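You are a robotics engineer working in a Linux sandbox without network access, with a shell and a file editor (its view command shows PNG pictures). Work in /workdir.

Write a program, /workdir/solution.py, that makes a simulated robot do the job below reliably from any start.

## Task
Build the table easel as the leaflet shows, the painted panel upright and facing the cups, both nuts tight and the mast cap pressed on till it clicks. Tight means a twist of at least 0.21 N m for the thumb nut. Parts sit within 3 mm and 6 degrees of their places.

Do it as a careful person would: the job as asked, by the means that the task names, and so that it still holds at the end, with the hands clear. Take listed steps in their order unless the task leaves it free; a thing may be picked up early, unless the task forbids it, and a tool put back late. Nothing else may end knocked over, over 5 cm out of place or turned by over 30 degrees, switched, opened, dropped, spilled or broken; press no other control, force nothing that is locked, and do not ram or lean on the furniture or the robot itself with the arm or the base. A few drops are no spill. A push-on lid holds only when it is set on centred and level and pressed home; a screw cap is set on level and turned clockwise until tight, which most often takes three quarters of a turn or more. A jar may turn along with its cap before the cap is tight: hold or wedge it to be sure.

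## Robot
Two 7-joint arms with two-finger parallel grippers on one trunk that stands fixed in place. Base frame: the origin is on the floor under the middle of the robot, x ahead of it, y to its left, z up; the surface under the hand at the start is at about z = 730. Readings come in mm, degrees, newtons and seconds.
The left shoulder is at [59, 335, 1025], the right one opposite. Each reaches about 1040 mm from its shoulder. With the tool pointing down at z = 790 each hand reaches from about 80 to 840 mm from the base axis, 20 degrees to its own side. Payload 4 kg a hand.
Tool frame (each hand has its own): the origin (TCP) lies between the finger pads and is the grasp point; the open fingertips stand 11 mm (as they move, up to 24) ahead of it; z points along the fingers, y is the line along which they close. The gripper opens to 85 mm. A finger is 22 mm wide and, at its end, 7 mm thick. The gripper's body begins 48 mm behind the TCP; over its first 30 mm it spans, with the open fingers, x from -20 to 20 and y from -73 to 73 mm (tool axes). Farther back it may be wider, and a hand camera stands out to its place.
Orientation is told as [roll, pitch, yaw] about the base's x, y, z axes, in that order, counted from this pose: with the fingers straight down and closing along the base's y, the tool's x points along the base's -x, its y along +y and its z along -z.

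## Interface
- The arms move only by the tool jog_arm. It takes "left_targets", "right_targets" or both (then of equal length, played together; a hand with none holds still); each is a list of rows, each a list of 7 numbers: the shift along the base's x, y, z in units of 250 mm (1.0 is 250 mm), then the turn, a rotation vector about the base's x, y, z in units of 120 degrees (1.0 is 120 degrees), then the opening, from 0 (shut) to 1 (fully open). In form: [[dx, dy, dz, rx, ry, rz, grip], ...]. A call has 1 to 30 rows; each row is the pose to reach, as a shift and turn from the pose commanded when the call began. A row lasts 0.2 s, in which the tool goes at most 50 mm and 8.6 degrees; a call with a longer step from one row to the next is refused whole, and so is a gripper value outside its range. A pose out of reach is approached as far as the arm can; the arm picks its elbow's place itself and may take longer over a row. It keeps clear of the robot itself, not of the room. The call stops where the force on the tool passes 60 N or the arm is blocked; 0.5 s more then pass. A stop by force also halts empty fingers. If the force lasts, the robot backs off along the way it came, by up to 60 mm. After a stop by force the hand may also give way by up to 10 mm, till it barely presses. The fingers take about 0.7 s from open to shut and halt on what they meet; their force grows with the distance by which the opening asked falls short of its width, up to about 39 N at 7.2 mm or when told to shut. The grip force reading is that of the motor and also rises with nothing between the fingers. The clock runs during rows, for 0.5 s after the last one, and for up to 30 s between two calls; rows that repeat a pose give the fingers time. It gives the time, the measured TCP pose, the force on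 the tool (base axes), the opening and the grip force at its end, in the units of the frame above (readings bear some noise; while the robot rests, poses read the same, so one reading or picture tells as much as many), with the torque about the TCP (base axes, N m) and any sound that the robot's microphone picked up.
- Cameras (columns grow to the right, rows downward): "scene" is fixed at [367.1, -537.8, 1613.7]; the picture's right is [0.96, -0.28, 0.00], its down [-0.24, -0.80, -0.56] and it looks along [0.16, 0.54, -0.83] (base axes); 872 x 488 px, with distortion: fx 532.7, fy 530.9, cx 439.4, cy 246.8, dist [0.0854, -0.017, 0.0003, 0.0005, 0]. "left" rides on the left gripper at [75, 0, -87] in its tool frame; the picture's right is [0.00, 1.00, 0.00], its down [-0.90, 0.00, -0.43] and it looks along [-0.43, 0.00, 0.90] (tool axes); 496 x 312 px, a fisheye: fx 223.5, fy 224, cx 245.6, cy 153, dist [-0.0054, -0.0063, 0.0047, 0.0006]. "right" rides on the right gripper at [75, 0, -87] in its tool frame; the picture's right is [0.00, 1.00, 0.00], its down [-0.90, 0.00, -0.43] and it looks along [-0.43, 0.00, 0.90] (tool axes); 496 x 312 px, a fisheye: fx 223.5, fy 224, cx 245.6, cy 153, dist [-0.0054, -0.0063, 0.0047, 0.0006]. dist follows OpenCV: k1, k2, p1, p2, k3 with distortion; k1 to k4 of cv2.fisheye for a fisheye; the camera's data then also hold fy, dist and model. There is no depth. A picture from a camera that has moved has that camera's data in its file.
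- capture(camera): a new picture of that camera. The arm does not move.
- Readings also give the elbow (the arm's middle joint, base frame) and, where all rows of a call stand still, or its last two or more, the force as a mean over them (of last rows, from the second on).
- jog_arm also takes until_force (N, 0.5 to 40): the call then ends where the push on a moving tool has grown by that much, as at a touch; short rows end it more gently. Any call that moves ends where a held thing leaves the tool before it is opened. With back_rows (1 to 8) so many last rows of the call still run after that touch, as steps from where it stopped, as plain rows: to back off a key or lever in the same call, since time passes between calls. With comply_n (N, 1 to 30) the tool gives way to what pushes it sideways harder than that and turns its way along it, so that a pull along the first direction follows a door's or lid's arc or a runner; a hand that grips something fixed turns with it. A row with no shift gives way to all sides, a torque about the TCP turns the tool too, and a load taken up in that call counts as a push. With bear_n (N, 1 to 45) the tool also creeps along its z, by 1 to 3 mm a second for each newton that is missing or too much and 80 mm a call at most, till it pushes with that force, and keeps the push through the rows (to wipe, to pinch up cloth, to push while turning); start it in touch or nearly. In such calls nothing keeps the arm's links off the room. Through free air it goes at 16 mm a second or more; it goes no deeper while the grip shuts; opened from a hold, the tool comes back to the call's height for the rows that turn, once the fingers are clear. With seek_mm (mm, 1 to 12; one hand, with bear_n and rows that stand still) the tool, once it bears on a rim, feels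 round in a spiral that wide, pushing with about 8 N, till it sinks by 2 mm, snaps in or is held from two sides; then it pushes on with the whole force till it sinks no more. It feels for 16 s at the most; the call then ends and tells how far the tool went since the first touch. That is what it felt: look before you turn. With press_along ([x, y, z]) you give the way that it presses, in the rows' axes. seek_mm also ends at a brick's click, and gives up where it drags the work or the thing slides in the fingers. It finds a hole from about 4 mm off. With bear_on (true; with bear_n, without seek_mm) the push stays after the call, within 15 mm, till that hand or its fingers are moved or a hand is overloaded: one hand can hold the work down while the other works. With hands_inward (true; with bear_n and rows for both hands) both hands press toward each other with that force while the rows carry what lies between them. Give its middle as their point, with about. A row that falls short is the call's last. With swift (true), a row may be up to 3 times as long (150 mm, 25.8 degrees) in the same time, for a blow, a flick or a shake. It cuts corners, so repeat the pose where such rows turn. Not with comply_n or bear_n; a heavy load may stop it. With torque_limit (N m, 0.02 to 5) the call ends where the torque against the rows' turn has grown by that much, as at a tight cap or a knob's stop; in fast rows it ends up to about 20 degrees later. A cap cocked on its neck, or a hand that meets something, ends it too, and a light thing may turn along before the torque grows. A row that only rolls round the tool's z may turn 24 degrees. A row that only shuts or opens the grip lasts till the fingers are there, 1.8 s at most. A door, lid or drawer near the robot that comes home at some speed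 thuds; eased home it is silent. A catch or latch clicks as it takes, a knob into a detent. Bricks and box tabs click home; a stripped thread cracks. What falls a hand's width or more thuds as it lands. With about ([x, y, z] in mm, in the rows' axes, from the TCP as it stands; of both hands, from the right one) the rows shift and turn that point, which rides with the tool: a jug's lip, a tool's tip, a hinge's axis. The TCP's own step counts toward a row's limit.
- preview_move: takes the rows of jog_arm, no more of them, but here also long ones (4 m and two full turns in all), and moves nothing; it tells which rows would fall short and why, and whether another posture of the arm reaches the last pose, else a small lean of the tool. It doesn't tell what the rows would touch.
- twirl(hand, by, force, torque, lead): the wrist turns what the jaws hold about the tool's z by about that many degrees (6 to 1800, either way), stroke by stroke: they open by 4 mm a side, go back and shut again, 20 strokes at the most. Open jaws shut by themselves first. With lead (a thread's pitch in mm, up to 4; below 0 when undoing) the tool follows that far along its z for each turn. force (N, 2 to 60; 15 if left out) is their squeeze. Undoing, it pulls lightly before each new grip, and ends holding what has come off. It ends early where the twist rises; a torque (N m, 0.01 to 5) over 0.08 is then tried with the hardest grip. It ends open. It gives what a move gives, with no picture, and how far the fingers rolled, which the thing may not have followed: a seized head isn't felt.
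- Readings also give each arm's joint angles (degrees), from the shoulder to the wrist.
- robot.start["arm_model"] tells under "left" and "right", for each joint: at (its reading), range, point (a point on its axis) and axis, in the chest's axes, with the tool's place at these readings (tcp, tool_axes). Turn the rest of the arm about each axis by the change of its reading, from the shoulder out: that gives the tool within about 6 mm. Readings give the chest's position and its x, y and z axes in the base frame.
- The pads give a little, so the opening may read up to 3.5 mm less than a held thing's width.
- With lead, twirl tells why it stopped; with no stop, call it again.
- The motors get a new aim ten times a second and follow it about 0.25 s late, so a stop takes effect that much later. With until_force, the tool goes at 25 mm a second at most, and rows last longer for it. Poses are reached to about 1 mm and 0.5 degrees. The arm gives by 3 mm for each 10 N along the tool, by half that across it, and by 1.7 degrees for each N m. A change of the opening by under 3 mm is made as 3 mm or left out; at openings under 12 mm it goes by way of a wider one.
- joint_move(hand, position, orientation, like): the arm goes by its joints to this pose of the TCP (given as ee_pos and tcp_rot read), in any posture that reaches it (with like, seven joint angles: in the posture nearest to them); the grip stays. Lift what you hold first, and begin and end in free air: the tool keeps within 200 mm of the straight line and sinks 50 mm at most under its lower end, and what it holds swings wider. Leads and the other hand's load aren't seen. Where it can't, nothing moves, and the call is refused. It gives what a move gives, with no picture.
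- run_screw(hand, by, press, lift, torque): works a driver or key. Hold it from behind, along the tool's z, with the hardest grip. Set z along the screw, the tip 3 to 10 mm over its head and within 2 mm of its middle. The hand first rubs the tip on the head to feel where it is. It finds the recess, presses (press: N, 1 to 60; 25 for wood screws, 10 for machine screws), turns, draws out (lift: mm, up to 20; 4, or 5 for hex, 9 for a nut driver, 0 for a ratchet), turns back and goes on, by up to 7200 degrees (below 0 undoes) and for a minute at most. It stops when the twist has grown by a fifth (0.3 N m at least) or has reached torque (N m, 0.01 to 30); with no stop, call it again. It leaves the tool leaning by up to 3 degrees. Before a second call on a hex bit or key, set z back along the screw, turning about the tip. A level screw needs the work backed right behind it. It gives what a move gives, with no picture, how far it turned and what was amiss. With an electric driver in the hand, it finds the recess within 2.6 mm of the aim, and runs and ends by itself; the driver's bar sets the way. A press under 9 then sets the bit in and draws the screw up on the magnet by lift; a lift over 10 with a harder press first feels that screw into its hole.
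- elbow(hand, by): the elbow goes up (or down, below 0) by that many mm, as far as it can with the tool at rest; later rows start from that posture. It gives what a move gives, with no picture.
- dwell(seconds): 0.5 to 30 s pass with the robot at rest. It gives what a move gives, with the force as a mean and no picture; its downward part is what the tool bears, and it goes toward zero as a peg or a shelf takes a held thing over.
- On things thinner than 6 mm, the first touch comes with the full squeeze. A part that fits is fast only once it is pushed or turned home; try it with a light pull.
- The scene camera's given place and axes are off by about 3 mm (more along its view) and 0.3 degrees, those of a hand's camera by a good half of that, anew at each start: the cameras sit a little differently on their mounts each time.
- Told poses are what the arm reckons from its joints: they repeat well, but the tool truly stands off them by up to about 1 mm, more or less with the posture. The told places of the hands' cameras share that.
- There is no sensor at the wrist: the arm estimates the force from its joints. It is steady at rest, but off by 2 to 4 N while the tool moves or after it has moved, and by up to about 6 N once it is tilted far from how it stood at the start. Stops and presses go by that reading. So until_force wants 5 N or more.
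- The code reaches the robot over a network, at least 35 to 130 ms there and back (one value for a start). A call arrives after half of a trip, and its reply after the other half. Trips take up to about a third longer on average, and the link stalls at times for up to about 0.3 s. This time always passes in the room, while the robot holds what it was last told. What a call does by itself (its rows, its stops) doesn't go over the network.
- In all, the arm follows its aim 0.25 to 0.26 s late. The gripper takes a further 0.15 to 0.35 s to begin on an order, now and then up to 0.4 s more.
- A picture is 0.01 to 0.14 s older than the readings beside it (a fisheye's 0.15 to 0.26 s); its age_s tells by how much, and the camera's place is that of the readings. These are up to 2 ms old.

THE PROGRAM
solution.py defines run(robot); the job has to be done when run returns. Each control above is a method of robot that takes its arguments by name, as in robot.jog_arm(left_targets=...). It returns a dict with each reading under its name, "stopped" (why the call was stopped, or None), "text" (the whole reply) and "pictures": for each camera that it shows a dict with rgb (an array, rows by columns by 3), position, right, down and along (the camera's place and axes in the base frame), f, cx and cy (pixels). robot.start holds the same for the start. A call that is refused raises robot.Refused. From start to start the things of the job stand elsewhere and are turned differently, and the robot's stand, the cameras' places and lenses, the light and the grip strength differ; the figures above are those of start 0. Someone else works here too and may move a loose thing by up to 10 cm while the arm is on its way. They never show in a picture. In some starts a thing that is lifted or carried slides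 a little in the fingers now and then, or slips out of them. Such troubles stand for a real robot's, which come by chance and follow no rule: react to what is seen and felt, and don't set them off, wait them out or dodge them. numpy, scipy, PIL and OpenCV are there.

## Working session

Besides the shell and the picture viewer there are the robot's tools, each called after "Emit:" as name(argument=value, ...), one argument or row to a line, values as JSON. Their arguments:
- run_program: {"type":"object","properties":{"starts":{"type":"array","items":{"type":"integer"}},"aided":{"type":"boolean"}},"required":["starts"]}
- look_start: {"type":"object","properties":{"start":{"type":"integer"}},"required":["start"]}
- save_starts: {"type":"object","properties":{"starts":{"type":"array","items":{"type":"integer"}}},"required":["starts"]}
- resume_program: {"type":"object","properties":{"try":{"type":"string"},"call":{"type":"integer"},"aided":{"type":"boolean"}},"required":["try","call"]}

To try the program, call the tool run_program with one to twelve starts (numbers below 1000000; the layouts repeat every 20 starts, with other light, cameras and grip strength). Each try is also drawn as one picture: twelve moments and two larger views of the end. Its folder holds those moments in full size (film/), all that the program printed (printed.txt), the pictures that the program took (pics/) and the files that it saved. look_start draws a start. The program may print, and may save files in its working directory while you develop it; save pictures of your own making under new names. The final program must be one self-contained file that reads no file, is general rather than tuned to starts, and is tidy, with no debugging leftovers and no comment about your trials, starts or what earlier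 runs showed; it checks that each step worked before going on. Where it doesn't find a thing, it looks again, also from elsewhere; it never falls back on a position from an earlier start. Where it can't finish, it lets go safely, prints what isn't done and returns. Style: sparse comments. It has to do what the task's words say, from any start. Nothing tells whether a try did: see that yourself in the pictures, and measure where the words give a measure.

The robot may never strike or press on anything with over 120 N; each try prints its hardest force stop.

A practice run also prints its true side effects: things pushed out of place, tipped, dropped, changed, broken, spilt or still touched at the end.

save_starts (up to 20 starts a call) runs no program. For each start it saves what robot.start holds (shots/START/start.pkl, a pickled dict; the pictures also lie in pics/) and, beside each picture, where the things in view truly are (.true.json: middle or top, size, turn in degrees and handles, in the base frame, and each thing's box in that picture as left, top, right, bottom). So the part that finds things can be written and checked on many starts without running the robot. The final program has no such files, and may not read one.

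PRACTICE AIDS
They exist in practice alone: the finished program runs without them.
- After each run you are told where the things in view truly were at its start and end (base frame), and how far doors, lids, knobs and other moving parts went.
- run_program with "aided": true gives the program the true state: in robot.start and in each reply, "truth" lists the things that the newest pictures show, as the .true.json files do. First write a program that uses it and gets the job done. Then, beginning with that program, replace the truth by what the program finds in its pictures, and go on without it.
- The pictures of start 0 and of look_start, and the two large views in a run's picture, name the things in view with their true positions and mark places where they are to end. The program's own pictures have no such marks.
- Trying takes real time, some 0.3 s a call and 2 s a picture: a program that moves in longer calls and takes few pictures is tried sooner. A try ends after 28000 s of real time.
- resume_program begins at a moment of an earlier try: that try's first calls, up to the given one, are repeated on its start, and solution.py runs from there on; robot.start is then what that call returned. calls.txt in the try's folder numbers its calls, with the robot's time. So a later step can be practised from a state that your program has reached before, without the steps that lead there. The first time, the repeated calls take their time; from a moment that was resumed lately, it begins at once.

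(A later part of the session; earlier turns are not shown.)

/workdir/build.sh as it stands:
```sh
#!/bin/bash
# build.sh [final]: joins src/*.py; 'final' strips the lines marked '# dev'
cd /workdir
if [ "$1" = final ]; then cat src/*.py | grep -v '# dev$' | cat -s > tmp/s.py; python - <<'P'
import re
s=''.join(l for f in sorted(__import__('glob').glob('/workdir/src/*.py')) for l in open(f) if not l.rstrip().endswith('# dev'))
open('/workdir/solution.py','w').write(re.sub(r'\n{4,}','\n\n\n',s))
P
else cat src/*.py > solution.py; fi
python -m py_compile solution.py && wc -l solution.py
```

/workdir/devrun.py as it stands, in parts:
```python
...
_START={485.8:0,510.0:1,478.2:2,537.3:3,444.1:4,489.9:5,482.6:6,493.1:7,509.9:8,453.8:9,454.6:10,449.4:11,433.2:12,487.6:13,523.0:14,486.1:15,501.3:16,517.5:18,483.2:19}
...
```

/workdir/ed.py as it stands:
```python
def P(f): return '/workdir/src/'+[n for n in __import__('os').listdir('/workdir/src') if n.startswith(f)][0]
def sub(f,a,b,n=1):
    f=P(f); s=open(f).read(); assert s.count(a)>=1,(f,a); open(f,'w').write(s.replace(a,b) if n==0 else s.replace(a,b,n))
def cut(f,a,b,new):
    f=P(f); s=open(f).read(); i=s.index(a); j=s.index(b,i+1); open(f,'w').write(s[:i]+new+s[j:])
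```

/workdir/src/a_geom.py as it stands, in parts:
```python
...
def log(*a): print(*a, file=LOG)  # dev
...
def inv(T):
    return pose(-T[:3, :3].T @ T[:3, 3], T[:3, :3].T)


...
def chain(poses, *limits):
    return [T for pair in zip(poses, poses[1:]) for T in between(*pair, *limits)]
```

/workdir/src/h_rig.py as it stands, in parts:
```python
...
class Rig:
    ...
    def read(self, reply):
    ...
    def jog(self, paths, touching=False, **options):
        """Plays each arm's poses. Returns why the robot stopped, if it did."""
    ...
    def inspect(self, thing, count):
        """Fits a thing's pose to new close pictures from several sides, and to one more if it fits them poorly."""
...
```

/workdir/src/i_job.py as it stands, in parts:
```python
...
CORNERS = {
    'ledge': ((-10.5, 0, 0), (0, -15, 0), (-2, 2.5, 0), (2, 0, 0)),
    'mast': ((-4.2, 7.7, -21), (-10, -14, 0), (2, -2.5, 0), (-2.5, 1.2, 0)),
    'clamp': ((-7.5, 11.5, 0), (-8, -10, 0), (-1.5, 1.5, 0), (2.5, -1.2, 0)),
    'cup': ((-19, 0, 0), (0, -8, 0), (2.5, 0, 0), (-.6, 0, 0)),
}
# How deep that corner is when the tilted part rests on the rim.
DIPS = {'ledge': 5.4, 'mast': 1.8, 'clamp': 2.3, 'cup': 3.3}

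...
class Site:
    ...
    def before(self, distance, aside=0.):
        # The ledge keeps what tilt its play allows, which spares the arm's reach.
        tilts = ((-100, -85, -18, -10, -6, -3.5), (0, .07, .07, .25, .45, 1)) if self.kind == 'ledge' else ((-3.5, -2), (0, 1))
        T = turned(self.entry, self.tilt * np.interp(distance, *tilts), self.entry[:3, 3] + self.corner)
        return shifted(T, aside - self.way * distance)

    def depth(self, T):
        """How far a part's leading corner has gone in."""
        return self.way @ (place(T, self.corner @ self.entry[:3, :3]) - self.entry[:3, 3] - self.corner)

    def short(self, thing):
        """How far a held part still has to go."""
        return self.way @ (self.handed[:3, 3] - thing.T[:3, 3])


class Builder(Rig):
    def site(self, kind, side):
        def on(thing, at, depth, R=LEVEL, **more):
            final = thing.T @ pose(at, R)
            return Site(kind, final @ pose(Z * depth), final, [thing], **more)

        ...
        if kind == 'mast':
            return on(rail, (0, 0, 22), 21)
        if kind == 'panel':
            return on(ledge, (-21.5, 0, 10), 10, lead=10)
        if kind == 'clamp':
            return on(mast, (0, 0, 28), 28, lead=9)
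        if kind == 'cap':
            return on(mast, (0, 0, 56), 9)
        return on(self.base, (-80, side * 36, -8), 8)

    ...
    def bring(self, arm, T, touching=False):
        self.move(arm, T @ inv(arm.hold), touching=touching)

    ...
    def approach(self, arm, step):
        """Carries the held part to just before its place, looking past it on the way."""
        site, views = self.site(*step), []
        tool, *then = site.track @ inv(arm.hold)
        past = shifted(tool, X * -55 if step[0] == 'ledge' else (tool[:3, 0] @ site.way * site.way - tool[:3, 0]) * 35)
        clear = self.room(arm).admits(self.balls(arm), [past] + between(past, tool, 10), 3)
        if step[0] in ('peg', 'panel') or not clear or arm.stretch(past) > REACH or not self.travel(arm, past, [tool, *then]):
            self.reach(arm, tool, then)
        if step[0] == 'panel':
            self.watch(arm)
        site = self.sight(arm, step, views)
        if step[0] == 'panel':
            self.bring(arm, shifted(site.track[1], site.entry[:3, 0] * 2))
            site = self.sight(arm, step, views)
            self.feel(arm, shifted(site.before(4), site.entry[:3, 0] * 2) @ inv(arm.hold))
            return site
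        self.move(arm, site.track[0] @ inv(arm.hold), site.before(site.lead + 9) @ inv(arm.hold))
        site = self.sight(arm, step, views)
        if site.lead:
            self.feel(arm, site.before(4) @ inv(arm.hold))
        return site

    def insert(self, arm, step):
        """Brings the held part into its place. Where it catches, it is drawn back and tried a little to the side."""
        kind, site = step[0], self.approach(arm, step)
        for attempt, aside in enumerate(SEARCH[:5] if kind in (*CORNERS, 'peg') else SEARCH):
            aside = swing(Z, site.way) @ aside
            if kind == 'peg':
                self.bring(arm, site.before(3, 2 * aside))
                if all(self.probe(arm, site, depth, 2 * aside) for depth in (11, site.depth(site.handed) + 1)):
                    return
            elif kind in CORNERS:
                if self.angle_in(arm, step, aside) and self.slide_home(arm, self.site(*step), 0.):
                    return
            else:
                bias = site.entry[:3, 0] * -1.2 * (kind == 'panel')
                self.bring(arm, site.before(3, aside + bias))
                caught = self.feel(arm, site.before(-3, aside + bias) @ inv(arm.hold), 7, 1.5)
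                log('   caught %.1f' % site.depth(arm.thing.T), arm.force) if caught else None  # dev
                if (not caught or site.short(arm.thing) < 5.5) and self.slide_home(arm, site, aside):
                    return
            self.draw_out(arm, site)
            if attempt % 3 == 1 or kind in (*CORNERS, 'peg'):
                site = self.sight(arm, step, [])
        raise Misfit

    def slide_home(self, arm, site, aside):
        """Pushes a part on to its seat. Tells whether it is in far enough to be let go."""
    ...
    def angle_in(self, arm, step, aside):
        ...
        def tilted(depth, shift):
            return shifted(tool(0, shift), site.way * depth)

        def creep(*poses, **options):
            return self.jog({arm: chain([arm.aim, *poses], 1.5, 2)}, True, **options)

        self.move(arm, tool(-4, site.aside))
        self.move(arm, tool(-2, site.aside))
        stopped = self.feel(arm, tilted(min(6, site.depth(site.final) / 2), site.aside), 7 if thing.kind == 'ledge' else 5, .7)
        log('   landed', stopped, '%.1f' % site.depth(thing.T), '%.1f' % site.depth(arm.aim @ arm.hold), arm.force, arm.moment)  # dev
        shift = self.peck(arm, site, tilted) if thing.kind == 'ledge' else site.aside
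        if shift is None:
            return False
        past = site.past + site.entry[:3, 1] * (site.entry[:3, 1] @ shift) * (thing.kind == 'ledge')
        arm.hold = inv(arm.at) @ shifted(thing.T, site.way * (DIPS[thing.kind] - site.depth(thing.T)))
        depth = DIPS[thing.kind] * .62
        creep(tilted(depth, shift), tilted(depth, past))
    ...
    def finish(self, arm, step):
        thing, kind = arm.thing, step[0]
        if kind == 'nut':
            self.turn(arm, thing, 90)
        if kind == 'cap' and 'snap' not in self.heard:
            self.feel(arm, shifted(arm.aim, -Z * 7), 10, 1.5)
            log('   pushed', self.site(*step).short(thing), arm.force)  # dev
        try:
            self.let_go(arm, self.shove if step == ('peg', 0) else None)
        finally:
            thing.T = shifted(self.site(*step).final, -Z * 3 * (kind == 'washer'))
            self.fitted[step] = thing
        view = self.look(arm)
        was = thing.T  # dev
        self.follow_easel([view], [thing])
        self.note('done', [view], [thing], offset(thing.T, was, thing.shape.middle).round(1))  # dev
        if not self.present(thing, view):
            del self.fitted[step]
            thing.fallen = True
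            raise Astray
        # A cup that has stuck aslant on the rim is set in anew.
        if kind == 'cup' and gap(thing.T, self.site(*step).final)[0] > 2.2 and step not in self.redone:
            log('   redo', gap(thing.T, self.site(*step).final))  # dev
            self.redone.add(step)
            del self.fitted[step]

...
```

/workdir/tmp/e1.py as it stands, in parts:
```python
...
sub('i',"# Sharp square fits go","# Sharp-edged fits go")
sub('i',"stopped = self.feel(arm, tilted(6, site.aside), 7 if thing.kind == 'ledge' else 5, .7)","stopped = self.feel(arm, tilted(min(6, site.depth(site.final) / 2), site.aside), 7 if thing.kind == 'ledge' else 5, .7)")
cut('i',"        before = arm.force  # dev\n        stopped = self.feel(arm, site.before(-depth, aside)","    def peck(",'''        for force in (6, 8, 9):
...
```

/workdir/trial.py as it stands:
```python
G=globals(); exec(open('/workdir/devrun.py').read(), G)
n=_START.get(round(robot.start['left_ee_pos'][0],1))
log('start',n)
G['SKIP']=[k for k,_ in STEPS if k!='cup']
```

View /workdir/tmp/a.png

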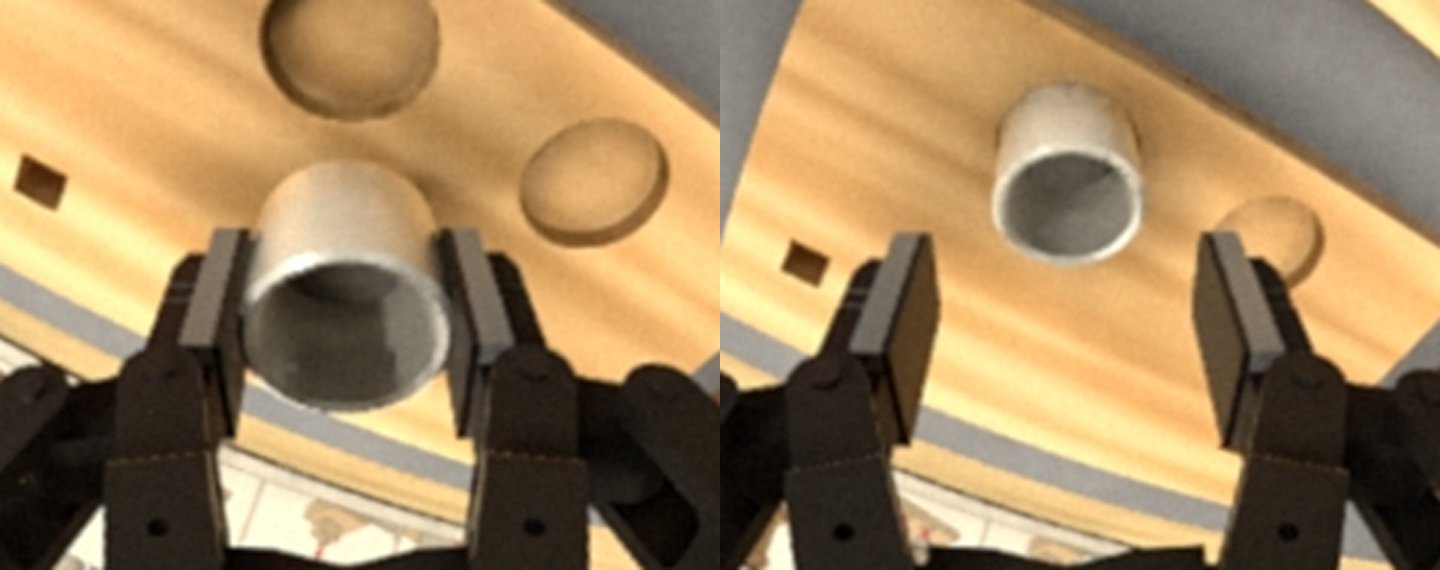

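```bash
cd /workdir && cat > tmp/e3.py <<'E'
import sys; sys.path.insert(0,'/workdir')
from ed import *
sub('i',"'cup': ((-19, 0, 0), (0, -8, 0), (2.5, 0, 0), (-.6, 0, 0)),","'cup': ((-19, 0, 4), (0, -8, 0), (2.2, 0, 0), (-.4, 0, 0)),")
sub('i',", 'cup': 3.3}","}")
sub('i',"tilted(min(6, site.depth(site.final) / 2), site.aside)","tilted(6, site.aside)")
sub('i',"        return on(self.base, (-80, side * 36, -8), 8)","        # A cup's bottom has play; only its wall, which begins higher up, fits closely.\n        return on(self.base, (-80, side * 36, -8), 4, lead=4)")
sub('i',"""            elif kind in CORNERS:
""","""            elif kind == 'cup':
                self.bring(arm, site.before(6, aside + site.aside))
                path = [site.before(-depth, aside + shift) @ inv(arm.hold) for depth, shift in ((2, site.aside), (2, site.past), (4.5, site.past))]
                stopped = self.jog({arm: chain([arm.aim, *path], 1.5, 1.5)}, True, until_force=8)
                log('   cup', bool(stopped), 'left %.1f' % site.short(arm.thing), arm.force)  # dev
                if site.short(arm.thing) < 1.5 or self.slide_home(arm, site, aside):
                    return
            elif kind in CORNERS:
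""")
sub('i',"        if site.lead:\n","        if site.lead > 4:\n")
sub('i',"""            del self.fitted[step]

    def present(""","""            del self.fitted[step]
            self.inspect(thing, 2)

    def present(""")
E
python tmp/e3.py && ./build.sh && sed -n '/^    def approach/,/^    def slide_home/p' src/i_job.py | head -30
```

```text
2549 solution.py
    def approach(self, arm, step):
        """Carries the held part to just before its place, looking past it on the way."""
        site, views = self.site(*step), []
        tool, *then = site.track @ inv(arm.hold)
        past = shifted(tool, X * -55 if step[0] == 'ledge' else (tool[:3, 0] @ site.way * site.way - tool[:3, 0]) * 35)
        clear = self.room(arm).admits(self.balls(arm), [past] + between(past, tool, 10), 3)
        if step[0] in ('peg', 'panel') or not clear or arm.stretch(past) > REACH or not self.travel(arm, past, [tool, *then]):
            self.reach(arm, tool, then)
        if step[0] == 'panel':
            self.watch(arm)
        site = self.sight(arm, step, views)
        if step[0] == 'panel':
            self.bring(arm, shifted(site.track[1], site.entry[:3, 0] * 2))
            site = self.sight(arm, step, views)
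            self.feel(arm, shifted(site.before(4), site.entry[:3, 0] * 2) @ inv(arm.hold))
            return site
        self.move(arm, site.track[0] @ inv(arm.hold), site.before(site.lead + 9) @ inv(arm.hold))
        site = self.sight(arm, step, views)
        if site.lead > 4:
            self.feel(arm, site.before(4) @ inv(arm.hold))
        return site

    def insert(self, arm, step):
        """Brings the held part into its place. Where it catches, it is drawn back and tried a little to the side."""
        kind, site = step[0], self.approach(arm, step)
        for attempt, aside in enumerate(SEARCH[:5] if kind in (*CORNERS, 'peg') else SEARCH):
            aside = swing(Z, site.way) @ aside
            if kind == 'peg':
                self.bring(arm, site.before(3, 2 * aside))
                if all(self.probe(arm, site, depth, 2 * aside) for depth in (11, site.depth(site.handed) + 1)):
```

```bash
cd /workdir && python - <<'E'
from ed import *
sub('i',"if site.lead > 4:","if site.lead:")
sub('i',"self.bring(arm, site.before(6, aside + site.aside))","self.bring(arm, site.before(4, aside + site.aside))")
E
cat >> trial.py <<'E'
def _tu(s,p): pass
class _D(dict):
    def __missing__(s,k): return None
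_i0=Builder.__init__
G['_i0']=_i0; G['_D']=_D
def _init(s,r): _i0(s,r); s.fitted=_D()
Builder.__init__=_init; Builder.true_up=_tu; Builder.prepare=lambda s:None
E
./build.sh
```

```text
2549 solution.py
```

Emit:
run_program(
  starts=[5,11,19,1],
  aided=true,
)

```text
start 5: the program ran to its end; ended at 123 s after 82 calls; force stops 0; side effects: none; picture: runs/023_start5/film.png
truly, at the start (base frame, mm): easel upright middle [502.0, 240.0, 752.0], turned -90.0 degrees; thick washer middle [365.0, -135.0, 752.0], turned -90.0 degrees; white water cup middle [490.0, -325.0, 759.0], turned -26.0 degrees; easel upright middle [502.0, 296.0, 752.0], turned -90.0 degrees; thick washer middle [365.0, -185.0, 752.0], turned -90.0 degrees; white water cup middle [547.0, -257.0, 759.0], turned 149.0 degrees; dark peg middle [453.0, -125.0, 750.0], turned -90.0 degrees; dark peg middle [453.0, -177.0, 750.0], turned -90.0 degrees; dark peg middle [437.0, -229.0, 750.0], turned -90.0 degrees; grooved ledge middle [375.0, 55.0, 757.0], turned -90.0 degrees; easel cross rail middle [623.0, 451.0, 753.0], turned -47.0 degrees; short mast middle [412.0, 427.0, 749.0], turned -90.0 degrees; painted panel middle [598.0, -245.0, 817.0], turned -90.0 degrees; panel clamp middle [472.0, 484.0, 749.0], turned -79.0 degrees; thumb nut middle [314.0, -119.0, 740.0], turned 74.0 degrees; thumb nut middle [413.0, -353.0, 749.0], turned 153.0 degrees
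truly, at the end (base frame, mm): easel upright middle [502.0, 240.0, 752.0], turned -90.0 degrees; thick washer middle [365.0, -135.0, 752.0], turned -90.0 degrees; white water cup middle [479.0, 90.0, 777.0], turned -11.0 degrees; easel upright middle [502.0, 296.0, 752.0], turned -90.0 degrees; thick washer middle [365.0, -185.0, 752.0], turned -90.0 degrees; white water cup middle [479.0, 18.0, 777.0], turned 134.0 degrees; dark peg middle [453.0, -125.0, 750.0], turned -90.0 degrees; dark peg middle [453.0, -177.0, 750.0], turned -90.0 degrees; dark peg middle [437.0, -229.0, 750.0], turned -90.0 degrees; grooved ledge middle [375.0, 55.0, 757.0], turned -90.0 degrees; easel cross rail middle [623.0, 451.0, 753.0], turned -47.0 degrees; short mast middle [412.0, 427.0, 749.0], turned -90.0 degrees; painted panel middle [598.0, -245.0, 817.0], turned -90.0 degrees; panel clamp middle [472.0, 484.0, 749.0], turned -79.0 degrees; thumb nut middle [314.0, -119.0, 740.0], turned 73.0 degrees; thumb nut middle [413.0, -353.0, 749.0], turned 153.0 degrees

start 11: the program ran to its end; ended at 102 s after 75 calls; force stops 0; side effects: none; picture: runs/023_start11/film.png
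truly, at the start (base frame, mm): easel upright middle [502.0, 190.0, 752.0], turned -90.0 degrees; thick washer middle [365.0, -185.0, 752.0], turned -90.0 degrees; white water cup middle [365.0, -318.0, 759.0], turned -75.0 degrees; easel upright middle [502.0, 246.0, 752.0], turned -90.0 degrees; thick washer middle [365.0, -235.0, 752.0], turned -90.0 degrees; white water cup middle [639.0, -165.0, 759.0], turned 152.0 degrees; dark peg middle [453.0, -175.0, 750.0], turned -90.0 degrees; dark peg middle [453.0, -227.0, 750.0], turned -90.0 degrees; dark peg middle [437.0, -279.0, 750.0], turned -90.0 degrees; grooved ledge middle [375.0, 5.0, 757.0], turned -90.0 degrees; easel cross rail middle [402.0, 457.0, 743.0], turned 177.0 degrees; short mast middle [412.0, 377.0, 749.0], turned -90.0 degrees; painted panel middle [599.0, -295.0, 817.0], turned -90.0 degrees; panel clamp middle [620.0, 347.0, 749.0], turned -39.0 degrees; thumb nut middle [316.0, -135.0, 742.0], turned -93.0 degrees; thumb nut middle [500.0, -439.0, 744.0], turned 178.0 degrees
truly, at the end (base frame, mm): easel upright middle [502.0, 190.0, 752.0], turned -90.0 degrees; thick washer middle [365.0, -185.0, 752.0], turned -90.0 degrees; white water cup middle [480.0, 41.0, 777.0], turned -59.0 degrees; easel upright middle [502.0, 246.0, 752.0], turned -90.0 degrees; thick washer middle [365.0, -235.0, 752.0], turned -90.0 degrees; white water cup middle [481.0, -31.0, 777.0], turned 167.0 degrees; dark peg middle [453.0, -175.0, 750.0], turned -90.0 degrees; dark peg middle [453.0, -227.0, 750.0], turned -90.0 degrees; dark peg middle [437.0, -279.0, 750.0], turned -90.0 degrees; grooved ledge middle [375.0, 5.0, 757.0], turned -90.0 degrees; easel cross rail middle [402.0, 457.0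, 743.0], turned 177.0 degrees; short mast middle [412.0, 377.0, 749.0], turned -90.0 degrees; painted panel middle [598.0, -295.0, 817.0], turned -90.0 degrees; panel clamp middle [620.0, 347.0, 749.0], turned -39.0 degrees; thumb nut middle [316.0, -135.0, 742.0], turned -93.0 degrees; thumb nut middle [500.0, -439.0, 744.0], turned 178.0 degrees

start 19: the program ran to its end; ended at 108 s after 78 calls; force stops 0; side effects: none; picture: runs/023_start19/film.png
truly, at the start (base frame, mm): easel upright middle [502.0, 340.0, 752.0], turned -90.0 degrees; thick washer middle [365.0, -35.0, 752.0], turned -90.0 degrees; white water cup middle [401.0, -260.0, 759.0], turned -88.0 degrees; easel upright middle [502.0, 396.0, 752.0], turned -90.0 degrees; thick washer middle [365.0, -85.0, 752.0], turned -90.0 degrees; white water cup middle [649.0, -12.0, 759.0], turned 177.0 degrees; dark peg middle [453.0, -25.0, 750.0], turned -90.0 degrees; dark peg middle [453.0, -77.0, 750.0], turned -90.0 degrees; dark peg middle [437.0, -129.0, 750.0], turned -90.0 degrees; grooved ledge middle [318.0, 146.0, 756.0], turned 81.0 degrees; easel cross rail middle [438.0, 458.0, 753.0], turned 2.0 degrees; short mast middle [412.0, 527.0, 749.0], turned -90.0 degrees; painted panel middle [598.0, -145.0, 817.0], turned -90.0 degrees; panel clamp middle [630.0, 574.0, 749.0], turned -50.0 degrees; thumb nut middle [536.0, -211.0, 749.0], turned 10.0 degrees; thumb nut middle [502.0, -287.0, 744.0], turned 180.0 degrees
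truly, at the end (base frame, mm): easel upright middle [502.0, 340.0, 752.0], turned -90.0 degrees; thick washer middle [365.0, -35.0, 752.0], turned -90.0 degrees; white water cup middle [480.0, 191.0, 777.0], turned -59.0 degrees; easel upright middle [502.0, 396.0, 752.0], turned -90.0 degrees; thick washer middle [365.0, -85.0, 752.0], turned -90.0 degrees; white water cup middle [480.0, 120.0, 777.0], turned 177.0 degrees; dark peg middle [453.0, -25.0, 750.0], turned -90.0 degrees; dark peg middle [453.0, -77.0, 750.0], turned -90.0 degrees; dark peg middle [437.0, -129.0, 750.0], turned -90.0 degrees; grooved ledge middle [318.0, 146.0, 756.0], turned 81.0 degrees; easel cross rail middle [438.0, 458.0, 753.0], turned 2.0 degrees; short mast middle [412.0, 527.0, 749.0], turned -90.0 degrees; painted panel middle [598.0, -145.0, 817.0], turned -90.0 degrees; thumb nut middle [536.0, -211.0, 749.0], turned 10.0 degrees; thumb nut middle [502.0, -287.0, 744.0], turned 180.0 degrees; mast cap middle [540.0, 582.0, 753.0], turned 93.0 degrees

start 1: the program ran to its end; ended at 114 s after 78 calls; force stops 0; side effects: none; picture: runs/023_start1/film.png
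truly, at the start (base frame, mm): easel upright middle [552.0, 240.0, 752.0], turned -90.0 degrees; thick washer middle [415.0, -135.0, 752.0], turned -90.0 degrees; white water cup middle [559.0, -340.0, 759.0], turned 136.0 degrees; easel upright middle [552.0, 296.0, 752.0], turned -90.0 degrees; thick washer middle [415.0, -185.0, 752.0], turned -90.0 degrees; white water cup middle [651.0, -141.0, 759.0], turned 17.0 degrees; dark peg middle [503.0, -125.0, 750.0], turned -90.0 degrees; dark peg middle [503.0, -177.0, 750.0], turned -90.0 degrees; dark peg middle [487.0, -229.0, 750.0], turned -90.0 degrees; grooved ledge middle [425.0, 55.0, 757.0], turned -90.0 degrees; easel cross rail middle [540.0, 360.0, 753.0], turned 0.0 degrees; short mast middle [462.0, 427.0, 749.0], turned -90.0 degrees; painted panel middle [648.0, -245.0, 817.0], turned -90.0 degrees; panel clamp middle [612.0, 495.0, 746.0], turned 111.0 degrees; thumb nut middle [454.0, -384.0, 742.0], turned -116.0 degrees; thumb nut middle [505.0, -270.0, 749.0], turned -13.0 degrees
truly, at the end (base frame, mm): easel upright middle [552.0, 240.0, 752.0], turned -90.0 degrees; thick washer middle [415.0, -135.0, 752.0], turned -90.0 degrees; white water cup middle [530.0, 91.0, 777.0], turned 151.0 degrees; easel upright middle [552.0, 296.0, 752.0], turned -90.0 degrees; thick washer middle [415.0, -185.0, 752.0], turned -90.0 degrees; white water cup middle [530.0, 19.0, 777.0], turned 17.0 degrees; dark peg middle [503.0, -125.0, 750.0], turned -90.0 degrees; dark peg middle [503.0, -177.0, 750.0], turned -90.0 degrees; dark peg middle [487.0, -229.0, 750.0], turned -90.0 degrees; grooved ledge middle [425.0, 55.0, 757.0], turned -90.0 degrees; easel cross rail middle [540.0, 360.0, 753.0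], turned 0.0 degrees; short mast middle [462.0, 427.0, 749.0], turned -90.0 degrees; painted panel middle [648.0, -245.0, 817.0], turned -90.0 degrees; panel clamp middle [612.0, 496.0, 746.0], turned 111.0 degrees; thumb nut middle [454.0, -384.0, 742.0], turned -114.0 degrees; thumb nut middle [505.0, -270.0, 749.0], turned -13.0 degrees
```

```bash
cd /workdir && for n in 5 11 19 1; do grep -h "   cup \|redo\|done\|   home" runs/023_start$n/log.txt | cut -c1-120; done; cat > trial.py <<'E'
G=globals(); exec(open('/workdir/devrun.py').read(), G)
n=_START.get(round(robot.start['left_ee_pos'][0],1))
log('start',n)
E
```

```text
   cup False left 0.1 [2.5 0.3 3.1]
79 done #[18] cup m0.76 e[-0.5 -0.4 -0.1] t0/0 [-0.6 -0.4 -0.1  0.  -0.  -0.1]
   cup False left -0.3 [1.9 1.7 1.7]
113 done #[24] cup m0.81 e[-0.4  0.3 -0.1] t0/0 [-0.7 -1.1 -0.   0.1 -0.   0.4]
   cup False left 1.2 [-1.1 -1.3  5.5]
58 done #[17] cup m0.77 e[ 0.2 -0.4  0. ] t0/0 [ 0.8 -0.   0.1  0.   0.   0.1]
   cup False left -0.2 [-0.6  1.   4.1]
81 done #[23] cup m0.82 e[-0.3 -0.4 -0.1] t0/0 [-1.  -0.  -0.1  0.   0.   0.2]
   cup False left 0.1 [0.5 0.9 1.7]
64 done #[17] cup m0.67 e[-0.4 -0.7 -0.1] t0/0 [-0.9 -0.1 -0.1  0.  -0.1 -0.2]
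   cup False left 0.8 [-1.3  0.2  2.4]
96 done #[23] cup m0.79 e[ 0.   0.2 -0. ] t0/0 [ 0.1 -0.5 -0.1  0.1  0.   0.2]
   cup False left 0.0 [ 2.   0.4 -0.2]
77 done #[17] cup m0.77 e[ 0.2 -0.3 -0. ] t0/0 [ 0.2 -0.4 -0.   0.   0.   0. ]
   cup False left 0.1 [0.4 0.5 1.9]
102 done #[23] cup m0.81 e[ 0.1 -0.7 -0. ] t0/0 [-0.1 -0.5 -0.   0.  -0.   0.1]
```

```bash
cd /workdir && for n in 4 5 10 11 19 2 7 16; do grep "^== " runs/021_start$n/log.txt | tail -1; done; free -m; df -h /workdir | tail -1; du -sh runs
```

```text
== ('cup', 1) t=1113.6 cpu=70 mem=185
== ('cup', 1) t=948.9 cpu=73 mem=193
== ('cup', 1) t=1082.5 cpu=79 mem=185
== ('cup', 1) t=979.0 cpu=65 mem=173
== ('cup', 1) t=1022.2 cpu=79 mem=192
== ('ledge', 0) t=263.7 cpu=42 mem=185
== ('clamp', 0) t=939.0 cpu=57 mem=190
== ('cap', 0) t=1139.3 cpu=62 mem=192
               total        used        free      shared  buff/cache   available
Mem:            3984         289        3773          13          91        3694
Swap:              0           0           0
/dev/vda        252G  3.4G   78G   5% /
1.9G	runs
```

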